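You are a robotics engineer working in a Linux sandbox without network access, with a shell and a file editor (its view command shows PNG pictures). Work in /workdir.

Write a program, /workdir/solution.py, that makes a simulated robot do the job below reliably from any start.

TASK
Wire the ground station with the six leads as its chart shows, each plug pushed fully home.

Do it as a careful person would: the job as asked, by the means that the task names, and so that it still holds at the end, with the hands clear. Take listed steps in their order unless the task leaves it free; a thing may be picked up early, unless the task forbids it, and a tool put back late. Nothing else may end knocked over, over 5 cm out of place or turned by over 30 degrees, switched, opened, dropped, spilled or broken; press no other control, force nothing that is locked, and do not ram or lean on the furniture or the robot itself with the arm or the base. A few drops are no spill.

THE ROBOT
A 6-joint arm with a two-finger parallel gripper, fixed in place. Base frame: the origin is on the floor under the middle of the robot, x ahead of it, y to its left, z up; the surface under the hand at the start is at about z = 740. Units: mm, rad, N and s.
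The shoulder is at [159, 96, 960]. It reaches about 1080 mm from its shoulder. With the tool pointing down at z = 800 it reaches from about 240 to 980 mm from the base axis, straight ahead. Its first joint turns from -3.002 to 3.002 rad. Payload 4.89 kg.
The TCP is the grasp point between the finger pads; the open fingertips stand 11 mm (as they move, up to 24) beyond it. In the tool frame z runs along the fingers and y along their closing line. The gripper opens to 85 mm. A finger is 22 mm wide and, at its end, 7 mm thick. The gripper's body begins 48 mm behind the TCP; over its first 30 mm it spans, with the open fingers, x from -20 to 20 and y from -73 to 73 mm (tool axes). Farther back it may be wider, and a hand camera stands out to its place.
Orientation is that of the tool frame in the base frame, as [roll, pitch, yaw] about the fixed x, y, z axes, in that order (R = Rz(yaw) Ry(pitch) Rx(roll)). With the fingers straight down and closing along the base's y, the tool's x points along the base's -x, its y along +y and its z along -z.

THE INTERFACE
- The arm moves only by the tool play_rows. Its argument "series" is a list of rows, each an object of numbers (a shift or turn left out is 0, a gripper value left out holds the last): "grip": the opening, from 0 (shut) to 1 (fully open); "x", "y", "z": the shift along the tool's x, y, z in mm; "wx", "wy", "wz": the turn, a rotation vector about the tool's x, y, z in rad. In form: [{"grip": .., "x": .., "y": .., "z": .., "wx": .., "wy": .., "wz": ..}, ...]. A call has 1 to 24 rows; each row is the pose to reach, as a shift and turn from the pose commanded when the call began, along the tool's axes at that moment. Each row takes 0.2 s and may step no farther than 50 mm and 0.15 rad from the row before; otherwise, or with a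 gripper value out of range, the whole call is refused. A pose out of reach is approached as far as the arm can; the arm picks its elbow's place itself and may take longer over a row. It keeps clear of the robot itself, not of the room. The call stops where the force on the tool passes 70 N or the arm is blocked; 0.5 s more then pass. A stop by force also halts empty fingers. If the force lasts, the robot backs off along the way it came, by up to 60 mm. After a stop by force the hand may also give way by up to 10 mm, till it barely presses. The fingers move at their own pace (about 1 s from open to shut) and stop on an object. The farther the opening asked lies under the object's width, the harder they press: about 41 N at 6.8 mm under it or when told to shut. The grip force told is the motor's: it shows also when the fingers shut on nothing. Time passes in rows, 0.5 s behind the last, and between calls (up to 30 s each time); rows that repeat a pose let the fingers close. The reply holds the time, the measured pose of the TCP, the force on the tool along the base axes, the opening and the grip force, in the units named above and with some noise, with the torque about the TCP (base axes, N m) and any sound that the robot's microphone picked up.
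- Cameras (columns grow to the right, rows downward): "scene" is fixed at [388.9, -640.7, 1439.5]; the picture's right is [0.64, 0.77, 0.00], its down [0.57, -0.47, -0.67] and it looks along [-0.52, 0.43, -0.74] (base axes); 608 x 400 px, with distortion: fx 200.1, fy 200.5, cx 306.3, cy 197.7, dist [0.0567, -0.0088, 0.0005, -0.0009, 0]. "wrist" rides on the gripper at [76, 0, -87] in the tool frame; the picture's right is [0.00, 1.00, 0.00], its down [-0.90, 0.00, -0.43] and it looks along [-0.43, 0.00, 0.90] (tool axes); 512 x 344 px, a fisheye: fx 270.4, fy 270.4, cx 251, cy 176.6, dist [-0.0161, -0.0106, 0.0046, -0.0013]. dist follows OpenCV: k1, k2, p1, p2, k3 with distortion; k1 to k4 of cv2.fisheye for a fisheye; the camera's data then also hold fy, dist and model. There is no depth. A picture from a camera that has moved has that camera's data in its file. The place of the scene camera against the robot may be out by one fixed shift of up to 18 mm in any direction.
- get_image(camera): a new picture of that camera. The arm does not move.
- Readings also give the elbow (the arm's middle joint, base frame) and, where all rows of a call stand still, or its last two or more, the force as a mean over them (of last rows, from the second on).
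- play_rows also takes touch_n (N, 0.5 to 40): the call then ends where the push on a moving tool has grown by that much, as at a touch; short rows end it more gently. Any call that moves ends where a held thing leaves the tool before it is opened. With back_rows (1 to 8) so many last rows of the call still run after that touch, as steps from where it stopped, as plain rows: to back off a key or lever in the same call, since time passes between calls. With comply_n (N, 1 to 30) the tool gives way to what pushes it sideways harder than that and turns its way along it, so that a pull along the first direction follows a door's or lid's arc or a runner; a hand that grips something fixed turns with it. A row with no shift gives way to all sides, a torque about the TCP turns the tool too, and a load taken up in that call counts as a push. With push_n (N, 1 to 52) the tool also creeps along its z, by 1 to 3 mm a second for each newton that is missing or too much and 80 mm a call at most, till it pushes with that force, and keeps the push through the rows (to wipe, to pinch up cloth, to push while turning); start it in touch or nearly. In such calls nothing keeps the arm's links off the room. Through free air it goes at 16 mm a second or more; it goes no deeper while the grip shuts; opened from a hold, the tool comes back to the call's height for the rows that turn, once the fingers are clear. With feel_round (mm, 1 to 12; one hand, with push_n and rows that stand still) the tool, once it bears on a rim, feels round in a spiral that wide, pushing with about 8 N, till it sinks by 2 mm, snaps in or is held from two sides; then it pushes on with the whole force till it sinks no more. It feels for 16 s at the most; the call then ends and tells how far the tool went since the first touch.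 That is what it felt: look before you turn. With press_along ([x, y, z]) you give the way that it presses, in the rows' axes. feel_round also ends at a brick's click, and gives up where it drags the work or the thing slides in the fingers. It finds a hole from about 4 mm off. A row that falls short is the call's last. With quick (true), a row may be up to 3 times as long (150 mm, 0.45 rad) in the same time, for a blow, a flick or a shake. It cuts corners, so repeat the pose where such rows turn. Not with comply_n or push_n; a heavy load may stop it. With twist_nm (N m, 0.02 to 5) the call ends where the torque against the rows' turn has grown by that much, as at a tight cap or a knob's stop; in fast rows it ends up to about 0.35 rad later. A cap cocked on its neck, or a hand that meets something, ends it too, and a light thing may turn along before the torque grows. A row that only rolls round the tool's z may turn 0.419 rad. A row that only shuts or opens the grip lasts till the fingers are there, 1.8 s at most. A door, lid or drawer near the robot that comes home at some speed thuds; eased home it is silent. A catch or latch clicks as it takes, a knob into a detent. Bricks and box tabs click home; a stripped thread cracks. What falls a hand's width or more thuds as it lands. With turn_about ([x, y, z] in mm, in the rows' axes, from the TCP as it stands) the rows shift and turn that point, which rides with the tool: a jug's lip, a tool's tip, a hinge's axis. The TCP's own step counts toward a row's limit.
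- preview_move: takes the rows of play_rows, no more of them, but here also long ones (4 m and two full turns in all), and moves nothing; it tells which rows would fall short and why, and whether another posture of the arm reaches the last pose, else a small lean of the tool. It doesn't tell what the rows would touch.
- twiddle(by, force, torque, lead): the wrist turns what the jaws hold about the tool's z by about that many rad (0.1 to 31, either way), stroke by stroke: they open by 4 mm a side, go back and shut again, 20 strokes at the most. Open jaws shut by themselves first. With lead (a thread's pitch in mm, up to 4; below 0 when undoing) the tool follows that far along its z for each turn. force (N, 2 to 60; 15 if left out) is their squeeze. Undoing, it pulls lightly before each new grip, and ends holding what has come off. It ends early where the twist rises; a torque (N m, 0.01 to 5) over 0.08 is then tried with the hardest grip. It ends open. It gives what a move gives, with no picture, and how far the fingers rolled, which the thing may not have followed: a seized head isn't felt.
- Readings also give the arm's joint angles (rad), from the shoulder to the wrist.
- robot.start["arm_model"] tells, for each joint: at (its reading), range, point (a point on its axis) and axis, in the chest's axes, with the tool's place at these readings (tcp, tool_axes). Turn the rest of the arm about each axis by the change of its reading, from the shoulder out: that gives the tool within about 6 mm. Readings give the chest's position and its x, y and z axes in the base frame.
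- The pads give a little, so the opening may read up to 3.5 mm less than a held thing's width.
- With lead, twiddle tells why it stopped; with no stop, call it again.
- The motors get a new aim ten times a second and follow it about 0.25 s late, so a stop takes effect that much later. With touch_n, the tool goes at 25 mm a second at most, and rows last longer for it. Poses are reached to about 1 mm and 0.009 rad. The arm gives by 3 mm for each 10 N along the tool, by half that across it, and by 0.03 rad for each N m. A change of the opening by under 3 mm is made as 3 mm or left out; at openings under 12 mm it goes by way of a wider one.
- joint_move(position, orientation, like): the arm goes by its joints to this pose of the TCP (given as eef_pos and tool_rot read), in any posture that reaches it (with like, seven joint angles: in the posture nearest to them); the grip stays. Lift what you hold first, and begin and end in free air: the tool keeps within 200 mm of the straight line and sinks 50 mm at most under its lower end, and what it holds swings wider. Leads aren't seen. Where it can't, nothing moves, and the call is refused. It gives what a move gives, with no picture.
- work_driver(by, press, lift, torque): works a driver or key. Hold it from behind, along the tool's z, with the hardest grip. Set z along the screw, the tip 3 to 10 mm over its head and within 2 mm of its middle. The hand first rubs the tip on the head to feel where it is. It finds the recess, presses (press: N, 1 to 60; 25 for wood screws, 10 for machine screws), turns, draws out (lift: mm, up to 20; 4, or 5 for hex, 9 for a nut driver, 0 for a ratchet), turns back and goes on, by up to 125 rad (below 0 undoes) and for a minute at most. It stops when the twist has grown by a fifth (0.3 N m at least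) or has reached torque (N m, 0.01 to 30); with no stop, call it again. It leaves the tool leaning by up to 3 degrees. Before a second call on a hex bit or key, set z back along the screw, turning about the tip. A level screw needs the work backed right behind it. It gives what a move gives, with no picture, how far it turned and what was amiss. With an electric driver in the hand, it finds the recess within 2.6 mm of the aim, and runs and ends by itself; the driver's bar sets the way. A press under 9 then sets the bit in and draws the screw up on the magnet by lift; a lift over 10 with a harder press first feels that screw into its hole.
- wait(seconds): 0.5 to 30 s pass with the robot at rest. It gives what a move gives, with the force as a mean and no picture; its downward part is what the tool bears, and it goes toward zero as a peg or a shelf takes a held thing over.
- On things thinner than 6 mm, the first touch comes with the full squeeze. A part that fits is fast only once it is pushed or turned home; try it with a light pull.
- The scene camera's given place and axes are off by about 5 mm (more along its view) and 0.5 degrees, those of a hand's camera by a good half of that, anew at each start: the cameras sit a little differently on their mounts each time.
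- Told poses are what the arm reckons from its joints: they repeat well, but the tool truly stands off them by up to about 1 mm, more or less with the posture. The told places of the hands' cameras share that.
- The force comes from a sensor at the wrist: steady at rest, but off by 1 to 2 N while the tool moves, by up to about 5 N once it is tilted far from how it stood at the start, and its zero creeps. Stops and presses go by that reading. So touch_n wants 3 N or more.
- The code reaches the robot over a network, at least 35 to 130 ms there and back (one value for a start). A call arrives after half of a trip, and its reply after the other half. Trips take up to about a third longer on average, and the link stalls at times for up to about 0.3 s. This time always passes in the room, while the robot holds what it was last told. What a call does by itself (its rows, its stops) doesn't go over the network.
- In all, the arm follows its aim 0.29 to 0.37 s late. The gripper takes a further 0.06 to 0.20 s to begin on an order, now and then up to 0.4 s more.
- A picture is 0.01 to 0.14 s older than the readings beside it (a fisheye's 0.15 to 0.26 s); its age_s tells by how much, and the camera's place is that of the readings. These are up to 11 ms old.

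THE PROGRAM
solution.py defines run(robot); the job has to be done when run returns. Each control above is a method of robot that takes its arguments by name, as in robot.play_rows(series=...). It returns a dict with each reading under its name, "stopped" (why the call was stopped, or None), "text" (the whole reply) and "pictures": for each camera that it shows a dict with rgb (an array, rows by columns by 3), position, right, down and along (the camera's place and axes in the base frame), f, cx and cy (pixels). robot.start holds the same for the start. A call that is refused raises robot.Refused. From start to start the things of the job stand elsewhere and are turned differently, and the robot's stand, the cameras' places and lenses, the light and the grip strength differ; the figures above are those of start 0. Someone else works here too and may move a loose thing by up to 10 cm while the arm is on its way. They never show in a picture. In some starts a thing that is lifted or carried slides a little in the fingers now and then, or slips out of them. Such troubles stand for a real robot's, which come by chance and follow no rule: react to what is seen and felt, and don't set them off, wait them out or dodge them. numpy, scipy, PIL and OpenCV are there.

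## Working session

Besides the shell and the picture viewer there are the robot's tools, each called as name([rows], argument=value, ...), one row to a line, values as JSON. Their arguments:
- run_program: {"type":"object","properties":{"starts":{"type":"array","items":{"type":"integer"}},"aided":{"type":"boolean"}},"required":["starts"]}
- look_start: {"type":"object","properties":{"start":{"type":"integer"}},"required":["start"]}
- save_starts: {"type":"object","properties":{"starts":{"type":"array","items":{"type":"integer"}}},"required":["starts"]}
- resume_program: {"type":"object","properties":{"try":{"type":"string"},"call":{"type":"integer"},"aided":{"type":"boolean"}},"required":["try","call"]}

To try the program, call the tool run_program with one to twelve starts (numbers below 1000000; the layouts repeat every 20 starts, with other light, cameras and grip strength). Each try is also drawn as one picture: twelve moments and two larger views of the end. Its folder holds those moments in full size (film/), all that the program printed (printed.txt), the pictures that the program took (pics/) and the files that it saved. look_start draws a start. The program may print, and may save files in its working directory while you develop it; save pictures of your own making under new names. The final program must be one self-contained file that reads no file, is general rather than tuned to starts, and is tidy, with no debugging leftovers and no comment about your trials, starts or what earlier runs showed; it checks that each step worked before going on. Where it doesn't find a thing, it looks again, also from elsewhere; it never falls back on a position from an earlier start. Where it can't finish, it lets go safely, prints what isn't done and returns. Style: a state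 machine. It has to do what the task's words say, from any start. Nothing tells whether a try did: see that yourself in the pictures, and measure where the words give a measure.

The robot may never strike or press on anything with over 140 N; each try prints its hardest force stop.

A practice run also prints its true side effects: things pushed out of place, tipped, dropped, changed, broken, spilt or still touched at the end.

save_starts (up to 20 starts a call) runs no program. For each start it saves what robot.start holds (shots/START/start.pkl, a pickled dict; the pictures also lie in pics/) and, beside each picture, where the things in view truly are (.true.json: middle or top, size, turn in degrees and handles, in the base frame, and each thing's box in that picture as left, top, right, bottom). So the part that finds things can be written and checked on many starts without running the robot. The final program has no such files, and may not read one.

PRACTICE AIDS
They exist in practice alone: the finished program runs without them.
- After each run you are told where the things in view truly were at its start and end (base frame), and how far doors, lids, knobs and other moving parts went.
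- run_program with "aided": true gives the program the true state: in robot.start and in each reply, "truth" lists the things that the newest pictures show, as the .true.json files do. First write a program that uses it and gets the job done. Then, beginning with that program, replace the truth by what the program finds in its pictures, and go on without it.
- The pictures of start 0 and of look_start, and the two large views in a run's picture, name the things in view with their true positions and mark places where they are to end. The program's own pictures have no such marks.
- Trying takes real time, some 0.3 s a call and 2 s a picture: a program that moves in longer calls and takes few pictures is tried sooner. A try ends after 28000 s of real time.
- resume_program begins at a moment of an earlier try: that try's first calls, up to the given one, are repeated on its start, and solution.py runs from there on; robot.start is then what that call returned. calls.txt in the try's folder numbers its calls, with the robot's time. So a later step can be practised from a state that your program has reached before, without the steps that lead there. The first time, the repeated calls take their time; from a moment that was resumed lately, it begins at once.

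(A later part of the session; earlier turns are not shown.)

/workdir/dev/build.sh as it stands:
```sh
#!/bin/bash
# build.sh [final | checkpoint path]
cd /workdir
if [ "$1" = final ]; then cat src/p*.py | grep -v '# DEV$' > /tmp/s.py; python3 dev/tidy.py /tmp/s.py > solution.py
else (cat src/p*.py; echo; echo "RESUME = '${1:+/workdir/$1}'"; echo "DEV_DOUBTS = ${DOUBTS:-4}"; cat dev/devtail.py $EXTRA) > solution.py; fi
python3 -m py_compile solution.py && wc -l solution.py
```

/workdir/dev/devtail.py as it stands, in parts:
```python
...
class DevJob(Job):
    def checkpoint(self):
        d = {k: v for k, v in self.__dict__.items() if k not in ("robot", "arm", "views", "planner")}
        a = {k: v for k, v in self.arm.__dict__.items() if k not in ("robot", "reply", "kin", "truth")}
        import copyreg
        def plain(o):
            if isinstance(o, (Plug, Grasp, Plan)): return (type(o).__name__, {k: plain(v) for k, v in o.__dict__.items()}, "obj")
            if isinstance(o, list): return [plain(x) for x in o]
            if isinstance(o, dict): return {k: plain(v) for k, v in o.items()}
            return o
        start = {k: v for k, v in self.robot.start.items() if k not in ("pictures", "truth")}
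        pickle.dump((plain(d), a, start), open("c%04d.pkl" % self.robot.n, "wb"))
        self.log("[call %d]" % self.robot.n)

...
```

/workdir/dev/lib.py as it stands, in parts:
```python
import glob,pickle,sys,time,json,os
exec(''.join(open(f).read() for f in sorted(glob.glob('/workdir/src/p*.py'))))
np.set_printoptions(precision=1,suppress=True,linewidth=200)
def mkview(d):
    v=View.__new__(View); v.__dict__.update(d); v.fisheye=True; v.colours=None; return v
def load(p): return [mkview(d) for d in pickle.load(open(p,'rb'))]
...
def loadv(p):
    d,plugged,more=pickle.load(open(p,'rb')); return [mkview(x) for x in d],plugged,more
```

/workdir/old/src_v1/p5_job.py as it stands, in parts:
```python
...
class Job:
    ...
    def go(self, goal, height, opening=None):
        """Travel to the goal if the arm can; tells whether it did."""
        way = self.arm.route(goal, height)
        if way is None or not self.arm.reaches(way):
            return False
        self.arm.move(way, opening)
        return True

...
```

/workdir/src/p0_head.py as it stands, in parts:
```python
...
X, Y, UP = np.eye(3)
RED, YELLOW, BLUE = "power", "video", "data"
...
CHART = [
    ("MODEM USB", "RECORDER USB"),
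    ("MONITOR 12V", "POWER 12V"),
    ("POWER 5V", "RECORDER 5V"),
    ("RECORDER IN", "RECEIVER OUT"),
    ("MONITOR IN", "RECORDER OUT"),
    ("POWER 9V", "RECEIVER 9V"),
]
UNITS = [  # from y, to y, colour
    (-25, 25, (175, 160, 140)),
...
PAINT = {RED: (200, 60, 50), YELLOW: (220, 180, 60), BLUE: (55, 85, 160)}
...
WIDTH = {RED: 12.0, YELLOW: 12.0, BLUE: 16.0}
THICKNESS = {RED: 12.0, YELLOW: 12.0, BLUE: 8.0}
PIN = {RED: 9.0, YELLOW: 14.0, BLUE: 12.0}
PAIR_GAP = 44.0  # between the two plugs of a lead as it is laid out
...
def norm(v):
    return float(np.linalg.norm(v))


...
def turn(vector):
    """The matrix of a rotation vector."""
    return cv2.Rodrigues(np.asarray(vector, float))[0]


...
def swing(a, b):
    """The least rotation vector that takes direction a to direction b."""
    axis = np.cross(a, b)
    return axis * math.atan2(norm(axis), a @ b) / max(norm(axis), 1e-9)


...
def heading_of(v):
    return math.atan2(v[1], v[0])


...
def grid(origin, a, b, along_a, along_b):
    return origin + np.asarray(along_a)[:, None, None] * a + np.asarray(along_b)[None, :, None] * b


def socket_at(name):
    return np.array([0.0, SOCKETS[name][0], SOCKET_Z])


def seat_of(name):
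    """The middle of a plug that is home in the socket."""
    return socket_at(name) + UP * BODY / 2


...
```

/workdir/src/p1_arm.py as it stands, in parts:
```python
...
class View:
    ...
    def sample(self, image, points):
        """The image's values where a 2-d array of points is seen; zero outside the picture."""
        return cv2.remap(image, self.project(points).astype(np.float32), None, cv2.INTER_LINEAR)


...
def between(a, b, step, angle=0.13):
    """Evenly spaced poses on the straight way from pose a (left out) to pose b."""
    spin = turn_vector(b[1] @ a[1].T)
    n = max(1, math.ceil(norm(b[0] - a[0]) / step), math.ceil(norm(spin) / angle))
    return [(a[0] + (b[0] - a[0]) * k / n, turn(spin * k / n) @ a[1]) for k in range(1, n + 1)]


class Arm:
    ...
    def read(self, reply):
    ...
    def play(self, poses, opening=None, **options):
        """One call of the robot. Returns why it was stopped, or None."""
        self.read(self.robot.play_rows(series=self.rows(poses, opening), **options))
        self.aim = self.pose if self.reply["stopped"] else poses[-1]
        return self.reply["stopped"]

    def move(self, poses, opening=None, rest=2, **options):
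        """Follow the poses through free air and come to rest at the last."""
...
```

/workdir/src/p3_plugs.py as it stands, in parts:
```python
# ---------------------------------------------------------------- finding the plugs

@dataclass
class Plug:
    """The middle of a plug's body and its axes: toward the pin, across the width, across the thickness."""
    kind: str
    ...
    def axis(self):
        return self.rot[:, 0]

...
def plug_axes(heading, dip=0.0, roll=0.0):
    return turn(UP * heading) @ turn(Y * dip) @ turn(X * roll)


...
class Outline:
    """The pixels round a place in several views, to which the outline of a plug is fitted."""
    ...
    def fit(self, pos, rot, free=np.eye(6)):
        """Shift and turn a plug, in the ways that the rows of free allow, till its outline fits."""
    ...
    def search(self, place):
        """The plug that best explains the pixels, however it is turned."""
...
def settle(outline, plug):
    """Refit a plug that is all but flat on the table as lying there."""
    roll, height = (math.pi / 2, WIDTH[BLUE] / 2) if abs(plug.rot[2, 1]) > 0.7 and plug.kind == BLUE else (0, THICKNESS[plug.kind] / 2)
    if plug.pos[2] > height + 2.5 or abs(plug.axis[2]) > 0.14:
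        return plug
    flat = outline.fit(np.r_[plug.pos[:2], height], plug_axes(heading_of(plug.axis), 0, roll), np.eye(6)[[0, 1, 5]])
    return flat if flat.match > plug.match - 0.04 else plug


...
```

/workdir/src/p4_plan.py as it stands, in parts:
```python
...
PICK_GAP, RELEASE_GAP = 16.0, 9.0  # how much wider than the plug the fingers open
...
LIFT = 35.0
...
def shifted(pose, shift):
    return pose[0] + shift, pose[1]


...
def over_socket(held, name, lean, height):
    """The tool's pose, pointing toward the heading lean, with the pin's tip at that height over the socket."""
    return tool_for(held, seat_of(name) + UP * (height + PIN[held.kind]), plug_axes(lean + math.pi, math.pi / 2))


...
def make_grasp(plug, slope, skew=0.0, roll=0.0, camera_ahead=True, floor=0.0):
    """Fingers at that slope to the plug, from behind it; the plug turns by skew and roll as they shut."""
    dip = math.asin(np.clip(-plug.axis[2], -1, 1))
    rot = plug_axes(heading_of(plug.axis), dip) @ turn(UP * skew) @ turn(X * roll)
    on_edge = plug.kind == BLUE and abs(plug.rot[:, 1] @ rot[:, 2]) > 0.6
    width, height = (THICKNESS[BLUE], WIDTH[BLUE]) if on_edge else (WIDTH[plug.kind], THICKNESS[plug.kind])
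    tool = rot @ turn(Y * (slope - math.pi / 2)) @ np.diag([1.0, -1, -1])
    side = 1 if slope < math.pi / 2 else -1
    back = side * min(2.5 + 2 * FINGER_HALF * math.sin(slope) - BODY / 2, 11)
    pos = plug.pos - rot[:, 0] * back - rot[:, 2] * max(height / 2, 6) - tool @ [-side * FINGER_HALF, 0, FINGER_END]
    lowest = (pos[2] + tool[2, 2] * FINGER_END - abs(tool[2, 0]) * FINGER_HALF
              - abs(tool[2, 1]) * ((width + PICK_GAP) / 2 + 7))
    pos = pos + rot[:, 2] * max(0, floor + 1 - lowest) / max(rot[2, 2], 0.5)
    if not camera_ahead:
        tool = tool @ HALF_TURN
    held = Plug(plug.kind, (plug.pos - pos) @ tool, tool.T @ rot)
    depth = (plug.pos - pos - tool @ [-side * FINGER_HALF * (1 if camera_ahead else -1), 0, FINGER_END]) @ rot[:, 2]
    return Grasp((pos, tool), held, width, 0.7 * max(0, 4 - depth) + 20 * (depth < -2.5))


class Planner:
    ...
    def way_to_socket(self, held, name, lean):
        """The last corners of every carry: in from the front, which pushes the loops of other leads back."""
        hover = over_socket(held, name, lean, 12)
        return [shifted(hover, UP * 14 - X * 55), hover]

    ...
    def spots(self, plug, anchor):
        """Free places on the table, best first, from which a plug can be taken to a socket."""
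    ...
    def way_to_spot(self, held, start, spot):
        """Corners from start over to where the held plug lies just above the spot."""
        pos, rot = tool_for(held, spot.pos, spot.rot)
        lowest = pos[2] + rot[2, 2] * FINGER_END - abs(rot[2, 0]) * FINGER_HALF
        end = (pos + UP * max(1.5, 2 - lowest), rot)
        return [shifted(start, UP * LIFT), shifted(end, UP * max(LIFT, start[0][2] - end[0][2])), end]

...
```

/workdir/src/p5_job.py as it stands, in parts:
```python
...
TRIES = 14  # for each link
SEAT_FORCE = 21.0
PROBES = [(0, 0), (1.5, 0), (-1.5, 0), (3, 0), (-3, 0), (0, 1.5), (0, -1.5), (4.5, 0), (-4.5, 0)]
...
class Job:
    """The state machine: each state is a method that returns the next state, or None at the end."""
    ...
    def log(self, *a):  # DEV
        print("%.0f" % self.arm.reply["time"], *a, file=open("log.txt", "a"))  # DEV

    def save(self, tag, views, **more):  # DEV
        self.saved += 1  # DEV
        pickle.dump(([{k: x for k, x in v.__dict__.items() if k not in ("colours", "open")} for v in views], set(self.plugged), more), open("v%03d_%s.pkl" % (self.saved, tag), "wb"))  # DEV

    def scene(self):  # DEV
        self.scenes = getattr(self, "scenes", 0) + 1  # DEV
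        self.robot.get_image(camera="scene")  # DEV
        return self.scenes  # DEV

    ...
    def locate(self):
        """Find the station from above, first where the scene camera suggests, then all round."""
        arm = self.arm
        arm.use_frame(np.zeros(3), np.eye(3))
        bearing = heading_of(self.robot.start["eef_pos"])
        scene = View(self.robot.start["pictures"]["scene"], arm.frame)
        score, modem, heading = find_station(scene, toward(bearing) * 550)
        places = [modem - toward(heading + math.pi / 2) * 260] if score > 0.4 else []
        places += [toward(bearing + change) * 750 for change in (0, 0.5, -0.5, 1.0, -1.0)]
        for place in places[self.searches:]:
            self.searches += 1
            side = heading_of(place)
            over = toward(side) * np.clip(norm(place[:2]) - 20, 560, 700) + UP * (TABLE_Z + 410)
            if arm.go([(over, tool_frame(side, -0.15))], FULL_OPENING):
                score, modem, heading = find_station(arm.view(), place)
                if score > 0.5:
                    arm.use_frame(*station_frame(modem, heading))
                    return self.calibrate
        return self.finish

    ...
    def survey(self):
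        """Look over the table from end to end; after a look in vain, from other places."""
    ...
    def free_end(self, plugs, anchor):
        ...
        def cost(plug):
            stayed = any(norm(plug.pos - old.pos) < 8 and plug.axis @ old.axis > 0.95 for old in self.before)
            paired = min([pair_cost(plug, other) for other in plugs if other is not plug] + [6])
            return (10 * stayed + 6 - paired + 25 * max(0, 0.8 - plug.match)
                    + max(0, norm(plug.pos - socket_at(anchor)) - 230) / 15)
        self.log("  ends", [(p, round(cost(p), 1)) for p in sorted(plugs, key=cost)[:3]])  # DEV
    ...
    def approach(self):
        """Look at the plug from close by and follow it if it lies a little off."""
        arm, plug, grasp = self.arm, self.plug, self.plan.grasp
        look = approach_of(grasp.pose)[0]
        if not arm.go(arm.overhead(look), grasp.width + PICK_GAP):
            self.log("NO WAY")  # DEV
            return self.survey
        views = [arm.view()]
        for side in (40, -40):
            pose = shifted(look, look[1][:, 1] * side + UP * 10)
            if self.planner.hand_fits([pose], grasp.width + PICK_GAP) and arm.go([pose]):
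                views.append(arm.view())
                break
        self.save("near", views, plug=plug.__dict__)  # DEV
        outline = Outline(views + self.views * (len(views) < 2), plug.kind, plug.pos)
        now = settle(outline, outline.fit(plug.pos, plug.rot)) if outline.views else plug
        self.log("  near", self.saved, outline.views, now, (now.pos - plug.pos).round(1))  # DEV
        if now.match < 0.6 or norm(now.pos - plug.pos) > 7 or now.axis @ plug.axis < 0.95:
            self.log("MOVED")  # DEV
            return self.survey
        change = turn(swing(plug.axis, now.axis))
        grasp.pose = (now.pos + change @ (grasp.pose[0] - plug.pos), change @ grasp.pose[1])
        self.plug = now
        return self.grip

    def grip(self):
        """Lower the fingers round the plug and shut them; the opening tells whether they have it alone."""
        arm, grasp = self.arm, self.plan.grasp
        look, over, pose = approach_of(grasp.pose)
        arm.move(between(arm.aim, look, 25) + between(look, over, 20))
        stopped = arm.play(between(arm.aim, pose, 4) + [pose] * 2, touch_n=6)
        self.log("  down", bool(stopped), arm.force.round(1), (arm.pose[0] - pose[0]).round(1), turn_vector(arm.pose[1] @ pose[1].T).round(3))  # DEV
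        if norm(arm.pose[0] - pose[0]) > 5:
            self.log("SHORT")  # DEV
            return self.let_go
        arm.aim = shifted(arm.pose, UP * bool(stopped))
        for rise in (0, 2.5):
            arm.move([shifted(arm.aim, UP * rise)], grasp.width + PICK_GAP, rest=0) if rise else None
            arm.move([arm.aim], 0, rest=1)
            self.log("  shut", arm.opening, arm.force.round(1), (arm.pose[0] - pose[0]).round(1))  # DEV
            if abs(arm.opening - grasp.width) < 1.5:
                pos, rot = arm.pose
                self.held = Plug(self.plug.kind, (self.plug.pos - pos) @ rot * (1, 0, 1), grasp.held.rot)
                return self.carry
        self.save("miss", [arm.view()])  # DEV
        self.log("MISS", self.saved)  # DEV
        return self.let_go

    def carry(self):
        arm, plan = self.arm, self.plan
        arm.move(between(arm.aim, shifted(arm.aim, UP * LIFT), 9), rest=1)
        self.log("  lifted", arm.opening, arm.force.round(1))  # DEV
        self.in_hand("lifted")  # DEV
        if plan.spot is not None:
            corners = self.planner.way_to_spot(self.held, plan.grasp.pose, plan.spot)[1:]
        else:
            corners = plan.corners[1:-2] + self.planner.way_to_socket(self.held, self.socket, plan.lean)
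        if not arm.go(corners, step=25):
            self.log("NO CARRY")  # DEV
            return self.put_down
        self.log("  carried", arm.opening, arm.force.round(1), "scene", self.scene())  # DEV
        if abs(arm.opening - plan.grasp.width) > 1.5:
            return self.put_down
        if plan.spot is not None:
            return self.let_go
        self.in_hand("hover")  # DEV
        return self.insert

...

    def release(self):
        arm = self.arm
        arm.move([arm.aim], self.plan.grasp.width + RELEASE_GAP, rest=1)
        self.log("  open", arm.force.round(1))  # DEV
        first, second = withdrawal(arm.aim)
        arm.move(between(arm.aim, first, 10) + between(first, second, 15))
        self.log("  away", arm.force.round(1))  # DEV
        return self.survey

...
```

```bash
cd /workdir && python3 - <<'EOF'
def sub(p,*pairs):
    p='/workdir/src/'+p; s=open(p).read()
    for a,b in pairs:
        assert s.count(a)==1,(p,a,s.count(a)); s=s.replace(a,b)
    open(p,'w').write(s)
sub('p0_head.py',
('''    ("MONITOR IN", "RECORDER OUT"),
    ("POWER 9V", "RECEIVER 9V"),
''','''    ("POWER 9V", "RECEIVER 9V"),
    ("MONITOR IN", "RECORDER OUT"),
'''),
("PIN = {RED: 9.0, YELLOW: 14.0, BLUE: 12.0}","PIN = {RED: 9.0, YELLOW: 14.0, BLUE: 9.0}"))
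sub('p3_plugs.py',
('''    """Refit a plug that is all but flat on the table as lying there."""
    roll, height = (math.pi / 2, WIDTH[BLUE] / 2) if abs(plug.rot[2, 1]) > 0.7 and plug.kind == BLUE else (0, THICKNESS[plug.kind] / 2)
    if plug.pos[2] > height + 2.5 or abs(plug.axis[2]) > 0.14:
        return plug
    flat = outline.fit(np.r_[plug.pos[:2], height], plug_axes(heading_of(plug.axis), 0, roll), np.eye(6)[[0, 1, 5]])
    return flat if flat.match > plug.match - 0.04 else plug
''','''    """Refit a plug that is all but flat on the table as lying there; else allow for its shaded sides."""
    on_edge = plug.kind == BLUE and abs(plug.rot[2, 1]) > 0.7
    height = (WIDTH if on_edge else THICKNESS)[plug.kind] / 2
    plug = Plug(plug.kind, plug.pos - UP * SHADE[plug.kind], plug.rot, plug.match)
    if plug.pos[2] > height + 1.8 or not -0.05 < plug.axis[2] < 0.14:
        return plug
    rot = plug_axes(heading_of(plug.axis), 0, on_edge * math.pi / 2)
    flat = outline.fit(np.r_[plug.pos[:2], height], rot, np.eye(6)[[0, 1, 5]])
    return flat if flat.match > plug.match - 0.06 else plug
'''),
('''# ---------------------------------------------------------------- finding the plugs
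''','''# ---------------------------------------------------------------- finding the plugs

SHADE = {RED: 0.4, YELLOW: 1.3, BLUE: 0.6}  # a plug's shaded sides show less colour, so it looks this much higher

'''))
sub('p4_plan.py',
("    held = Plug(plug.kind, (plug.pos - pos) @ tool, tool.T @ rot)\n","    held = Plug(plug.kind, (plug.pos - pos) @ tool, tool.T @ rot)\n"))
s=open('/workdir/src/p5_job.py').read()
a=s.index("        outline = Outline(views + self.views * (len(views) < 2)"); b=s.index("        change = turn(swing(plug.axis, now.axis))")
s=s[:a]+'''        outline = Outline(views, plug.kind, plug.pos)
        now = outline.fit(plug.pos, plug.rot, np.eye(6)[[0, 1, 5]]) if outline.views else plug
        if now.match < 0.65 or norm(now.pos - plug.pos) > 5 or now.axis @ plug.axis < 0.97:
            self.log("MOVED", self.saved, now)  # DEV
            return self.survey
        outline = Outline(views + self.views, plug.kind, now.pos)
        now = settle(outline, outline.fit(now.pos, now.rot))
        self.log("  near", self.saved, outline.views, now, (now.pos - plug.pos).round(1))  # DEV
'''+s[b:]
a=s.index("    def carry(self):"); b=s.index("    def release(self):")
s=s[:a]+'''    def held_now(self):
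        pos, rot = self.arm.pose
        return Plug(self.held.kind, pos + rot @ self.held.pos, rot @ self.held.rot)

    def check_hold(self):
        """Measure how far the plug has slid along itself in the fingers. Tells whether it still sits well."""
        view, plug, grasp = self.arm.view(), self.held_now(), self.plan.grasp
        self.save("held", [view], held=self.held.__dict__, name=self.socket)  # DEV
        rot = plug.rot @ turn(X * (grasp.width < WIDTH[plug.kind]) * math.pi / 2)
        now = Outline([view], plug.kind, plug.pos, True).fit(plug.pos, rot, np.array([np.r_[plug.axis, 0, 0, 0]]))
        self.log("   held", self.saved, self.arm.opening, "slide %.1f" % ((now.pos - plug.pos) @ plug.axis), "m%.2f" % now.match)  # DEV
        if now.match < 0.3 or abs(self.arm.opening - grasp.width) > 1.5:
            return False
        self.held.pos = (now.pos - self.arm.pose[0]) @ self.arm.pose[1]
        return -4 < (self.held.pos - grasp.held.pos) @ self.held.axis < 7

    def carry(self):
        arm, plan = self.arm, self.plan
        arm.move(between(arm.aim, shifted(arm.aim, UP * LIFT), 9), rest=1)
        if plan.spot is not None:
            corners = self.planner.way_to_spot(self.held, plan.grasp.pose, plan.spot)[1:]
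        elif self.check_hold():
            corners = plan.corners[1:-2] + self.planner.way_to_socket(self.held, self.socket, plan.lean)
        else:
            self.log("SLID")  # DEV
            return self.put_down
        if not arm.go(corners, step=25):
            self.log("NO CARRY")  # DEV
            return self.put_down
        self.log("  carried", arm.opening, arm.force.round(1), "scene", self.scene())  # DEV
        if plan.spot is not None:
            return self.let_go
        return self.insert if self.check_hold() else self.put_down

    # ---- plugging in

    def height(self):
        """How far the held plug stands above its seat."""
        return self.held_now().pos[2] - seat_of(self.socket)[2]

    def press(self, start):
        """Push down from that pose in steps, giving way sideways. Tells whether the plug snapped in."""
        arm = self.arm
        arm.move(between(arm.aim, start, 6), rest=1)
        rest, give, snapped = arm.force, np.zeros(3), False
        profile = []  # DEV
        for _ in range(16):
            arm.play([shifted(arm.aim, give - UP * 2.5)] * 2)
            force, entered = arm.force - rest, self.height() < 7.3
            snapped |= "snap" in str(arm.reply.get("heard"))
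            profile.append("%.1f/%.0f%s" % (self.height(), force[2], "S" if arm.reply.get("heard") else ""))  # DEV
            if force[2] > (SEAT_FORCE if snapped else SEAT_FORCE + 4 if entered else RIM_FORCE):
                break
            give = np.clip(force * 0.25, -0.8, 0.8) * (entered, entered, 0)
        self.log("  push", *profile, (arm.pose[0] - start[0])[:2].round(1), force[:2].round(1))  # DEV
        return snapped

    def sweep(self, way):
        """Wipe a cord off the socket with the pin of the held plug."""
        poses = [shifted(over_socket(self.held, self.socket, self.plan.lean, height), X * way * x)
                 for x, height in ((-12, 12), (-12, 0.8), (9, 0.5), (32, -0.5), (32, 14), (0, 14))]
        for pose in poses:
            stopped = self.arm.play(between(self.arm.aim, pose, 4) + [pose], touch_n=4)
            self.log("  sweep", (self.arm.pose[0] - pose[0]).round(1), self.arm.force.round(1), stopped and stopped[:20])  # DEV

    def insert(self):
        """Push the plug home. Where it meets the rim, try all round; where a cord is in the way, wipe it off."""
        arm, lean = self.arm, self.plan.lean
        probes, sweeps = list(PROBES), [-1, 1, -1]
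        while probes:
            offset = plug_axes(lean) @ (*probes[0], 0)
            snapped = self.press(shifted(over_socket(self.held, self.socket, lean, 3), offset))
            entered = self.height() < 7.3
            fine = not entered or self.check_hold()
            height = self.height()
            self.log("  height %.1f" % height)  # DEV
            if snapped and height < 0.9:
                self.plugged.add(self.socket)
                self.held, self.doubts = None, 0
                return self.release
            self.log("RIM" if not entered else "SHORT" if snapped else "NO SNAP", "%.1f" % height)  # DEV
            arm.play(between(arm.aim, arm.pose, 5))
            clear = shifted(arm.aim, UP * (PIN[self.held.kind] + 4 - height))
            if entered:  # DEV
                for k in range(1, 9):  # DEV
                    arm.play([shifted(arm.aim, UP * 2.5)] * 2)  # DEV
                    self.log("   pull %.1f %.1f" % (self.height(), arm.force[2]), arm.reply.get("heard"))  # DEV
                    if self.height() > PIN[self.held.kind] + 1: break  # DEV
            arm.play(between(arm.aim, clear, 3) + [clear])
            if not fine or entered and not self.check_hold():
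                break
            if sweeps and (height < 4 or height > PIN[self.held.kind] + 2.3):
                self.sweep(sweeps.pop(0))
            else:
                probes.pop(0)
        arm.move(between(arm.aim, self.planner.way_to_socket(self.held, self.socket, lean)[0], 10))
        return self.put_down

'''+s[b:]
s=s.replace("SEAT_FORCE = 21.0","SEAT_FORCE, RIM_FORCE = 20.0, 9.5")
s=s.replace('''        arm = self.arm
        arm.move([arm.aim], self.plan.grasp.width + RELEASE_GAP, rest=1)
''','''        arm = self.arm
        arm.play(between(arm.aim, arm.pose, 5) + [arm.pose])
        arm.move([arm.aim], self.plan.grasp.width + RELEASE_GAP, rest=1)
''')
s=s.replace('''        pos, rot = arm.pose
        here = Plug(self.held.kind, pos + rot @ self.held.pos, rot @ self.held.rot)
        for spot in self.planner.spots(here,''','''        for spot in self.planner.spots(self.held_now(),''')
s=s.replace("+ max(0, norm(plug.pos - socket_at(anchor)) - 230) / 15)","+ 4 * (plug.pos[2] > 30) + max(0, norm(plug.pos - socket_at(anchor)) - 230) / 15)")
open('/workdir/src/p5_job.py','w').write(s)
EOF
grep -n "call" runs/021_start9/log.txt | tr '\n' ' '; cat > /tmp/x.py <<'EOF'
CHART[4], CHART[5] = CHART[5], CHART[4]
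_release = Job.release
def release(self):
    _release(self); self.doubts = 99
    return lambda: Job.survey(self) and None
Job.release = release
EOF
EXTRA=/tmp/x.py DOUBTS=3 dev/build.sh runs/021_start9/c1037.pkl
```

```text
2:27 [call 21] 24:161 [call 123] 54:326 [call 265] 69:389 [call 319] 82:471 [call 375] 96:559 [call 434] 111:623 [call 487] 125:704 [call 545] 142:784 [call 611] 171:959 [call 750] 185:1032 [call 808] 204:1118 [call 881] 220:1203 [call 946] 243:1306 [call 1037] 257:1392 [call 1095] 272:1459 [call 1149] 1371 solution.py
```

resume_program(try="021_start9", call=1037, aided=true)

```text
start 9: the program crashed; ended at 1306 s after 0 calls; force stops 0; side effects: none; picture: runs/022_start9/film.png
truly, at the start (base frame, mm): power lead middle [604.0, -92.0, 743.0]; power plug middle [716.0, -122.0, 746.0], turned 64.0 degrees; power plug middle [697.0, -161.0, 746.0], turned 64.0 degrees; power lead middle [379.0, -269.0, 743.0]; power plug middle [485.0, -316.0, 746.0], turned 55.0 degrees; power plug middle [460.0, -352.0, 746.0], turned 55.0 degrees; power lead middle [292.0, -322.0, 743.0]; power plug middle [385.0, -392.0, 746.0], turned 42.0 degrees; power plug middle [353.0, -421.0, 746.0], turned 42.0 degrees; video lead middle [440.0, -195.0, 743.0]; video plug middle [553.0, -231.0, 746.0], turned 62.0 degrees; video plug middle [532.0, -269.0, 746.0], turned 62.0 degrees; video lead middle [302.0, -411.0, 743.0]; video plug middle [384.0, -499.0, 746.0], turned 23.0 degrees; video plug middle [343.0, -516.0, 746.0], turned 23.0 degrees; data lead middle [505.0, -140.0, 742.0]
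truly, at the end (base frame, mm): power lead middle [604.0, -92.0, 743.0]; power plug middle [716.0, -122.0, 746.0], turned 64.0 degrees; power plug middle [697.0, -161.0, 746.0], turned 64.0 degrees; power lead middle [487.0, -552.0, 826.0]; power plug middle [478.0, -488.0, 797.0], turned -45.0 degrees; power plug middle [397.0, -568.0, 797.0], turned -135.0 degrees; power lead middle [545.0, -407.0, 801.0]; power plug middle [568.0, -397.0, 797.0], turned -45.0 degrees; power plug middle [502.0, -464.0, 797.0], turned -45.0 degrees; video lead middle [702.0, -316.0, 815.0]; video plug middle [687.0, -279.0, 794.0], turned -45.0 degrees; video plug middle [617.0, -349.0, 795.0], turned -45.0 degrees; video lead middle [515.0, -470.0, 823.0]; video plug middle [427.0, -539.0, 795.0], turned -135.0 degrees; video plug middle [593.0, -373.0, 795.0], turned 137.0 degrees; data lead middle [717.0, -302.0, 829.0]
Traceback (most recent call last):
  File "solution.py", line 1365, in run
    job.run()
    ~~~~~~~^^
  File "solution.py", line 981, in run
    state = state()
  File "solution.py", line 1332, in survey
    self.checkpoint()
    ~~~~~~~~~~~~~~~^^
  File "solution.py", line 1328, in checkpoint
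    pickle.dump((plain(d), a, start), open("c%04d.pkl" % self.robot.n, "wb"))
    ~~~~~~~~~~~^^^^^^^^^^^^^^^^^^^^^^^^^^^^^^^^^^^^^^^^^^^^^^^^^^^^^^^^^^^^^^
_pickle.PicklingError: Can't pickle <class '<run_path>.DevJob'>: import of module '<run_path>' failed
```

```bash
cd /workdir; sed -i 's/("robot", "arm", "views", "planner")/("robot", "arm", "views", "planner", "locate")/' dev/devtail.py; EXTRA=/tmp/x.py DOUBTS=3 dev/build.sh runs/021_start9/c1037.pkl
```

```text
1371 solution.py
```

resume_program(try="021_start9", call=1037, aided=true)

```text
start 9: the program ran to its end; ended at 1414 s after 83 calls; force stops 0; side effects: none; picture: runs/023_start9/film.png
truly, at the start (base frame, mm): power lead middle [604.0, -92.0, 743.0]; power plug middle [716.0, -122.0, 746.0], turned 64.0 degrees; power plug middle [697.0, -161.0, 746.0], turned 64.0 degrees; power lead middle [379.0, -269.0, 743.0]; power plug middle [485.0, -316.0, 746.0], turned 55.0 degrees; power plug middle [460.0, -352.0, 746.0], turned 55.0 degrees; power lead middle [292.0, -322.0, 743.0]; power plug middle [385.0, -392.0, 746.0], turned 42.0 degrees; power plug middle [353.0, -421.0, 746.0], turned 42.0 degrees; video lead middle [440.0, -195.0, 743.0]; video plug middle [553.0, -231.0, 746.0], turned 62.0 degrees; video plug middle [532.0, -269.0, 746.0], turned 62.0 degrees; video lead middle [302.0, -411.0, 743.0]; video plug middle [384.0, -499.0, 746.0], turned 23.0 degrees; video plug middle [343.0, -516.0, 746.0], turned 23.0 degrees; data lead middle [505.0, -140.0, 742.0]
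truly, at the end (base frame, mm): power lead middle [487.0, -391.0, 777.0]; power plug middle [526.0, -261.0, 746.0], turned 141.0 degrees; power plug middle [525.0, -439.0, 797.0], turned -135.0 degrees; power lead middle [487.0, -552.0, 826.0]; power plug middle [478.0, -488.0, 797.0], turned -45.0 degrees; power plug middle [397.0, -568.0, 797.0], turned -135.0 degrees; power lead middle [546.0, -412.0, 801.0]; power plug middle [568.0, -397.0, 797.0], turned -45.0 degrees; power plug middle [502.0, -464.0, 797.0], turned -45.0 degrees; video lead middle [702.0, -316.0, 815.0]; video plug middle [687.0, -279.0, 794.0], turned -45.0 degrees; video plug middle [617.0, -349.0, 795.0], turned -45.0 degrees; video lead middle [515.0, -472.0, 819.0]; video plug middle [427.0, -539.0, 795.0], turned -135.0 degrees; video plug middle [593.0, -373.0, 795.0], turned 137.0 degrees; data lead middle [717.0, -302.0, 829.0]
```

```bash
cd /workdir; cut -c1-170 $(ls -d runs/* | tail -1)/log.txt
```

```text
1306 [call 1037]
1326 survey 83 n 7 scene 29
1326   seats -3.9/0.79 -0.1/0.71 -3.7/0.57 -1.0/0.79 -0.8/0.78 0.1/0.69 1.0/0.67 0.8/0.71 -0.1/0.76 -1.1/0.80
1326 -> POWER 9V p(-77.7 -19.1 6.0 h19 t-0 r0 m0.80) spot None held p(-2.2 0.0 24.4 h0 t-36 r0 m0.00) w 12.0 cost 0.8 q6 2.97 lean 0 [[-180.0, -336.0, 390.0]]
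1348   near 84 6 p(-76.8 -18.3 6.0 h20 t-0 r0 m0.86) [0.8 0.8 0. ]
1352   down False [-0.8 -1.1  0.8] [-0.2 -0.1  0.4] [-0.002  0.002  0.004]
1354   shut 11.8 [-0.9 -0.7  1. ] [-0.3 -0.1  0.5]
1356    held 85 11.8 slide 0.6 m0.79
1376   carried 11.8 [-1.7 -0.7 -0. ] scene 30
1376    held 86 11.8 slide 1.7 m0.76
1388   push 8.9/0 8.4/3 7.2/6 5.7/10 5.2/13 4.0/17 1.0/16S 0.5/20 0.4/24 [-0.1  0.4] [1.3 0.5]
1388    held 87 11.8 slide 3.2 m0.62
1388   height -2.8
1391   open [-2.1 -0.9  1.6]
1394   away [-2.6 -0.4  0.4]
1414 survey 88 n 7 scene 31
```

```bash
cd /workdir && python3 - <<'EOF'
p='/workdir/src/p5_job.py'; s=open(p).read()
s=s.replace('''            entered = self.height() < 7.3
            fine = not entered or self.check_hold()
            height = self.height()
            self.log("  height %.1f" % height)  # DEV
            if snapped and height < 0.9:''','''            height = self.height()
            entered = height < 7.3
            if snapped and height < HOME:''')
s=s.replace("if not fine or entered and not self.check_hold():","if entered and not self.check_hold():")
s=s.replace("SEAT_FORCE, RIM_FORCE = 20.0, 9.5","SEAT_FORCE, RIM_FORCE = 20.0, 9.5\nHOME = 1.1")
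open(p,'w').write(s)
EOF
cat >> /tmp/x.py <<'EOF'
_insert = Job.insert
def insert(self):
    global HOME
    if not hasattr(self, "once"):
        self.once = 1; HOME = -5
        _sweep = self.sweep
        def sweep(way):
            global HOME
            _sweep(way); HOME = 1.1
            self.check_hold()
        self.sweep = sweep
    return _insert(self)
Job.insert = insert
EOF
EXTRA=/tmp/x.py DOUBTS=3 dev/build.sh runs/021_start9/c1037.pkl
```

```text
1383 solution.py
```

resume_program(try="021_start9", call=1037, aided=true)

```text
start 9: the program ran to its end; ended at 1472 s after 129 calls; force stops 0; side effects: none; picture: runs/024_start9/film.png
truly, at the start (base frame, mm): power lead middle [604.0, -92.0, 743.0]; power plug middle [716.0, -122.0, 746.0], turned 64.0 degrees; power plug middle [697.0, -161.0, 746.0], turned 64.0 degrees; power lead middle [379.0, -269.0, 743.0]; power plug middle [485.0, -316.0, 746.0], turned 55.0 degrees; power plug middle [460.0, -352.0, 746.0], turned 55.0 degrees; power lead middle [292.0, -322.0, 743.0]; power plug middle [385.0, -392.0, 746.0], turned 42.0 degrees; power plug middle [353.0, -421.0, 746.0], turned 42.0 degrees; video lead middle [440.0, -195.0, 743.0]; video plug middle [553.0, -231.0, 746.0], turned 62.0 degrees; video plug middle [532.0, -269.0, 746.0], turned 62.0 degrees; video lead middle [302.0, -411.0, 743.0]; video plug middle [384.0, -499.0, 746.0], turned 23.0 degrees; video plug middle [343.0, -516.0, 746.0], turned 23.0 degrees; data lead middle [505.0, -140.0, 742.0]
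truly, at the end (base frame, mm): power lead middle [500.0, -393.0, 775.0]; power plug middle [535.0, -262.0, 746.0], turned 0.0 degrees; power plug middle [526.0, -439.0, 797.0], turned -135.0 degrees; power lead middle [486.0, -552.0, 825.0]; power plug middle [478.0, -488.0, 797.0], turned -45.0 degrees; power plug middle [397.0, -568.0, 797.0], turned -135.0 degrees; power lead middle [549.0, -417.0, 803.0]; power plug middle [568.0, -397.0, 797.0], turned -45.0 degrees; power plug middle [502.0, -464.0, 797.0], turned -45.0 degrees; video lead middle [702.0, -316.0, 815.0]; video plug middle [687.0, -279.0, 794.0], turned -45.0 degrees; video plug middle [617.0, -349.0, 795.0], turned -45.0 degrees; video lead middle [518.0, -471.0, 819.0]; video plug middle [427.0, -539.0, 795.0], turned -135.0 degrees; video plug middle [593.0, -373.0, 795.0], turned 137.0 degrees; data lead middle [717.0, -302.0, 829.0]
```

```bash
cd /workdir; R=$(ls -d runs/* | tail -1); tail -n +9 $R/log.txt | cut -c1-150; L=$(ls $R | grep survey | tail -1 | cut -c2-4); AT="(0,-336,55)" S=3 W=50 python3 dev/hv.py $R 83:34 $L:34
```

```text
1376   carried 11.8 [-2.6 -0.8  0. ] scene 30
1376    held 86 11.8 slide 4.1 m0.78
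1387   push 9.5/0 7.6/0 6.2/3 4.9/6 3.5/7 2.7/12 1.7/15 -0.7/15S -0.8/20 [0.2 0.2] [-0.8  0.6]
1387 SHORT -0.8
1389    pull 0.7 -1.9 None
1390    pull 5.5 3.1 pop
1392    pull 6.9 0.4 None
1393    pull 8.9 -0.2 None
1394    pull 11.2 -0.5 None
1395    held 87 11.8 slide -1.7 m0.74
1397   sweep [-0.2 -0.5 -0. ] [-2.  -1.3  0.1] None
1398   sweep [-0.6 -0.6  0.2] [-2.3 -0.6  0.6] None
1400   sweep [ 0.1 -0.2  0.2] [-1.3 -0.6 -0.1] None
1402   sweep [-0.1  0.1 -0.6] [-1.5 -0.5 -0.3] None
1404   sweep [-0.1  0.1 -0.5] [-2.4 -0.7 -0.6] None
1406   sweep [-0.3 -0.1 -0. ] [-2.5 -0.5  0.2] None
1406    held 88 11.8 slide -1.4 m0.76
1417   push 10.3/3 8.3/5 7.2/8 6.2/9 5.3/14 2.7/13 1.2/16S 2.4/21 [-0.3  0.6] [-0.8  1.2]
1417 SHORT 2.4
1419    pull 3.8 -2.6 None
1420    pull 9.4 1.3 pop
1422    pull 10.1 -0.6 None
1423    held 89 11.8 slide 0.5 m0.70
1425   sweep [ 0.1 -0.   0.3] [-1.3 -0.5  0.2] None
1426   sweep [0.1 0.3 0.7] [-2.2 -0.4 -0.3] None
1428   sweep [0.6 0.2 0.7] [-3.1 -1.1  0.2] None
1430   sweep [-0.4  0.1  0.9] [-4.6 -0.4  2.4] None
1432   sweep [-0.4  0.2 -0.1] [-2.3 -0.8 -0.8] None
1435   sweep [ 0.1 -0.3  0.3] [-1.3 -1.5  0.1] None
1435    held 90 11.8 slide -0.6 m0.77
1446   push 10.2/2 8.6/4 7.5/6 6.1/9 5.3/12 4.4/16 0.7/14S 0.8/19 0.7/25 [-0.2  0.8] [-1.  1.]
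1449   open [-3.6 -0.9  0.3]
1452   away [-2.2 -0.3 -0.2]
1472 survey 91 n 7 scene 31
```

View /workdir/view/a.png

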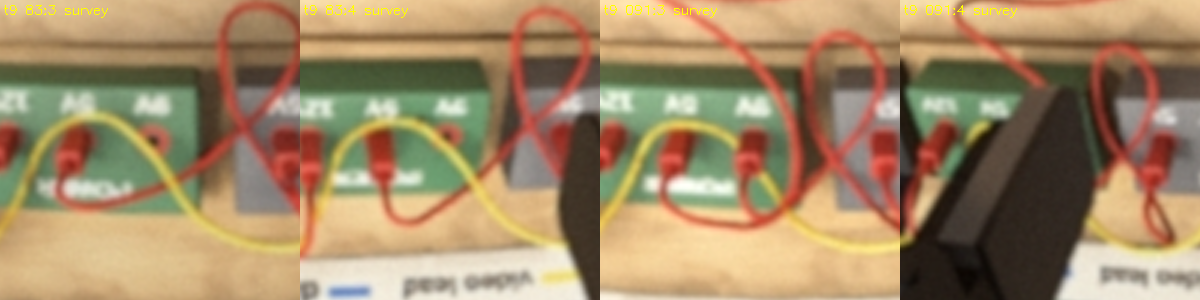

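```bash
cd /workdir && cat > dev/t18.py <<'EOF'
exec(open('/workdir/dev/lib.py').read())
import re
D=[]
for run in sorted(glob.glob('runs/021_*')+glob.glob('runs/019_*')):
    L=open(run+'/log.txt').read().split(' -> ')[1:]
    for b in L:
        m=re.search(r'hover (\d+) slide',b); l=re.search(r'lifted (\d+) slide',b); P=[x for x in b.split('\n') if 'push' in x]
        if not m or not P or 'S' not in P[-1] or len(P)>3: continue
        depth=float(re.findall(r'(-?[\d.]+)/-?[\d.]+',P[-1])[-1]); w=float(re.search(r' w ([\d.]+)',b)[1])
        out=[]
        for n,t in ((l[1],'lifted'),(m[1],'hover')):
            V,_,more=loadv(f'{run}/v{int(n):03d}_{t}.pkl'); out.append((V[0],Plug(**more['held'])))
        k=out[0][1].kind; true=depth+{RED:9,YELLOW:14,BLUE:12}[k]
        D.append((run[-9:],m[1],k,w,true,out))
pickle.dump([(a,b,c,d,e,[({k:x for k,x in v.__dict__.items()},h.__dict__) for v,h in o]) for a,b,c,d,e,o in D],open('dev/held.pkl','wb'))
ims=[]
for run,n,k,w,true,out in sorted(D,key=lambda d:d[2]):
    v,h=out[1]; pos,rot=v.hand[0]; c=pos+rot@h.pos; R=rot@h.rot; top=(THICKNESS[k] if w>10 else 16)/2
    side=R[:,2]*np.sign(R[:,2]@(v.pos-c))
    im=v.sample(v.rgb,grid(c+side*top+R[:,0]*true,-R[:,0],R[:,1],np.arange(-26,26,.25),np.arange(-10,10,.25)))[...,::-1].copy()
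    im=np.clip(im*1.5,0,255).astype(np.uint8)
    for y in (52,156): im[y,:8]=(0,255,0); im[y,-8:]=(0,255,0)
    ims.append(im)
while len(ims)%16: ims.append(ims[0]*0)
cv2.imwrite('view/a.png',np.vstack([np.hstack(ims[i:i+16]) for i in range(0,len(ims),16)]))
EOF
python3 dev/t18.py
```

```text
(no output)
```

View /workdir/view/a.png

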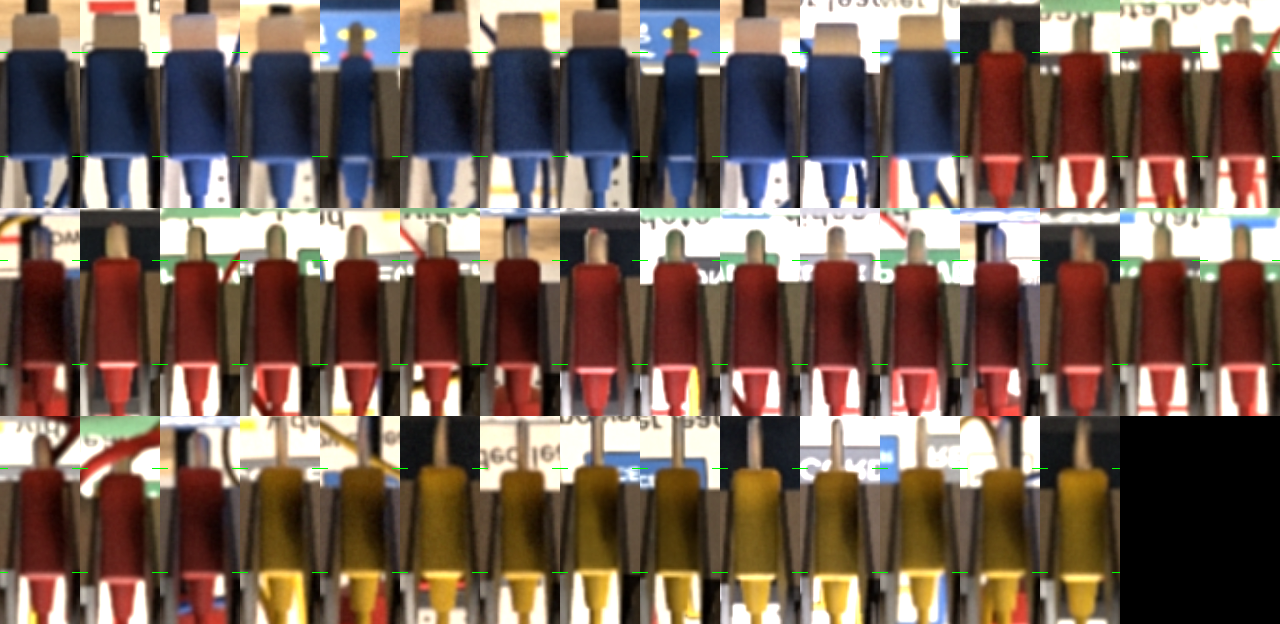

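```bash
cd /workdir && cat > dev/t19.py <<'EOF'
exec(open('/workdir/dev/lib.py').read())
D=pickle.load(open('dev/held.pkl','rb')); R_=[]
def edges(v,h,w):
    pos,rot=v.hand[0]; c=pos+rot@h.pos; R=rot@h.rot; k=h.kind
    face=c+R[:,2]*np.sign(R[:,2]@(v.pos-c))*((WIDTH[k]+THICKNESS[k]-w)/2-0.7)
    s=np.arange(-32,32.01,.25)
    strip=v.sample(v.rgb.astype(np.float32),grid(face,R[:,0],R[:,1],s,np.linspace(-1.5,1.5,7))).mean(1)
    L=np.log(strip+10); ch=L@{RED:(1,-.5,-.5),YELLOW:(.5,.5,-1),BLUE:(-1,0,1)}[k]
    fr=-ndimage.gaussian_filter1d(ch,3,order=1)*4; re=-ndimage.gaussian_filter1d(L.mean(1),3,order=1)*4
    n=int(25.0/.25); tot=np.sqrt(fr[n:].clip(0))+np.sqrt(re[:-n].clip(0)); i=tot.argmax()
    a=i+n-6+fr[i+n-6:i+n+7].argmax(); b=i-6+re[i-6:i+7].argmax()
    return s[i]+12.5,s[a]-13,s[b]+13,fr[a],re[b]
for run,n,k,w,true,out in sorted(D,key=lambda d:d[2]):
    r=[]
    for vd,hd in out:
        v=mkview(vd); h=Plug(**hd); pos,rot=v.hand[0]; A=rot@h.rot; c=pos+rot@h.pos
        now=Outline([v],k,c,True).fit(c,A@turn(X*(w<10)*math.pi/2),np.array([np.r_[A[:,0],0,0,0]]))
        e=edges(v,h,w); r+= [(now.pos-c)@A[:,0]-true,*(np.array(e[:3])-true),e[3]*10,e[4]*10]
    R_.append((k,r))
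    if max(abs(r[7]),abs(r[2]))>1.3: print(run,n,k,'%.1f'%true,np.array(r))
for k in PAINT:
    A=np.array([r for kk,r in R_ if kk==k]); print(k,len(A),'\n mean',A.mean(0),'\n std ',A.std(0),'\n min ',A.min(0))
EOF
python3 dev/t19.py
```

```text
9_start23 4 data -1.8 [ 1.4  1.8  1.3  3.3  3.9 -0.2 -0.3  0.6  0.6  0.8  3.7  3.4]
1_start20 4 data -0.2 [ 1.6  1.9  1.4  3.7  2.9 -0.5 -0.2  0.7  0.4  1.2  3.7  2.6]
1_start23 4 data -1.5 [ 1.6  2.   1.5  3.2  3.8  0.  -0.   1.2  1.   1.5  3.8  2.3]
21_start9 33 power 2.1 [-1.7 -0.8 -1.3  1.2  3.6 -0.3 -0.4 -0.3 -0.6 -0.1  3.1  4.9]
21_start9 86 power 3.6 [-2.3 -2.6 -2.3 -3.3  3.8  3.2 -1.5 -1.1 -1.3 -0.8  3.5  4. ]
1_start20 79 video 1.8 [-0.6 -1.1 -1.3 -0.8  4.3  1.6 -0.8 -0.3 -0.8  0.4  4.3  4. ]
power 23 
 mean [-0.5  0.2 -0.3  1.4  3.5 -0.  -0.4 -0.1 -0.3  0.3  3.8  4.7] 
 std  [0.8 1.  0.9 1.8 0.3 0.7 0.6 0.5 0.5 0.6 0.3 0.5] 
 min  [-2.3 -2.6 -2.3 -3.3  3.  -0.6 -1.7 -1.1 -1.3 -0.8  3.1  3.9]
video 11 
 mean [ 0.1  0.6  0.1  1.3  3.5  0.2 -0.6  0.  -0.4  0.4  4.7  4.2] 
 std  [0.7 0.8 0.7 1.6 0.5 0.7 0.4 0.4 0.4 0.5 0.5 0.4] 
 min  [-1.  -1.1 -1.3 -0.8  2.3 -0.6 -1.3 -0.7 -0.9 -0.4  4.2  3.5]
data 12 
 mean [ 0.4  0.6  0.2  1.1  3.5  0.5 -0.5  0.3  0.   0.7  3.7  3.2] 
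 std  [0.8 1.1 0.9 2.  0.6 0.7 0.5 0.6 0.7 0.5 0.2 0.6] 
 min  [-1.2 -1.1 -1.2 -1.3  1.9 -0.5 -1.4 -0.7 -1.6 -0.2  3.3  2.3]
```

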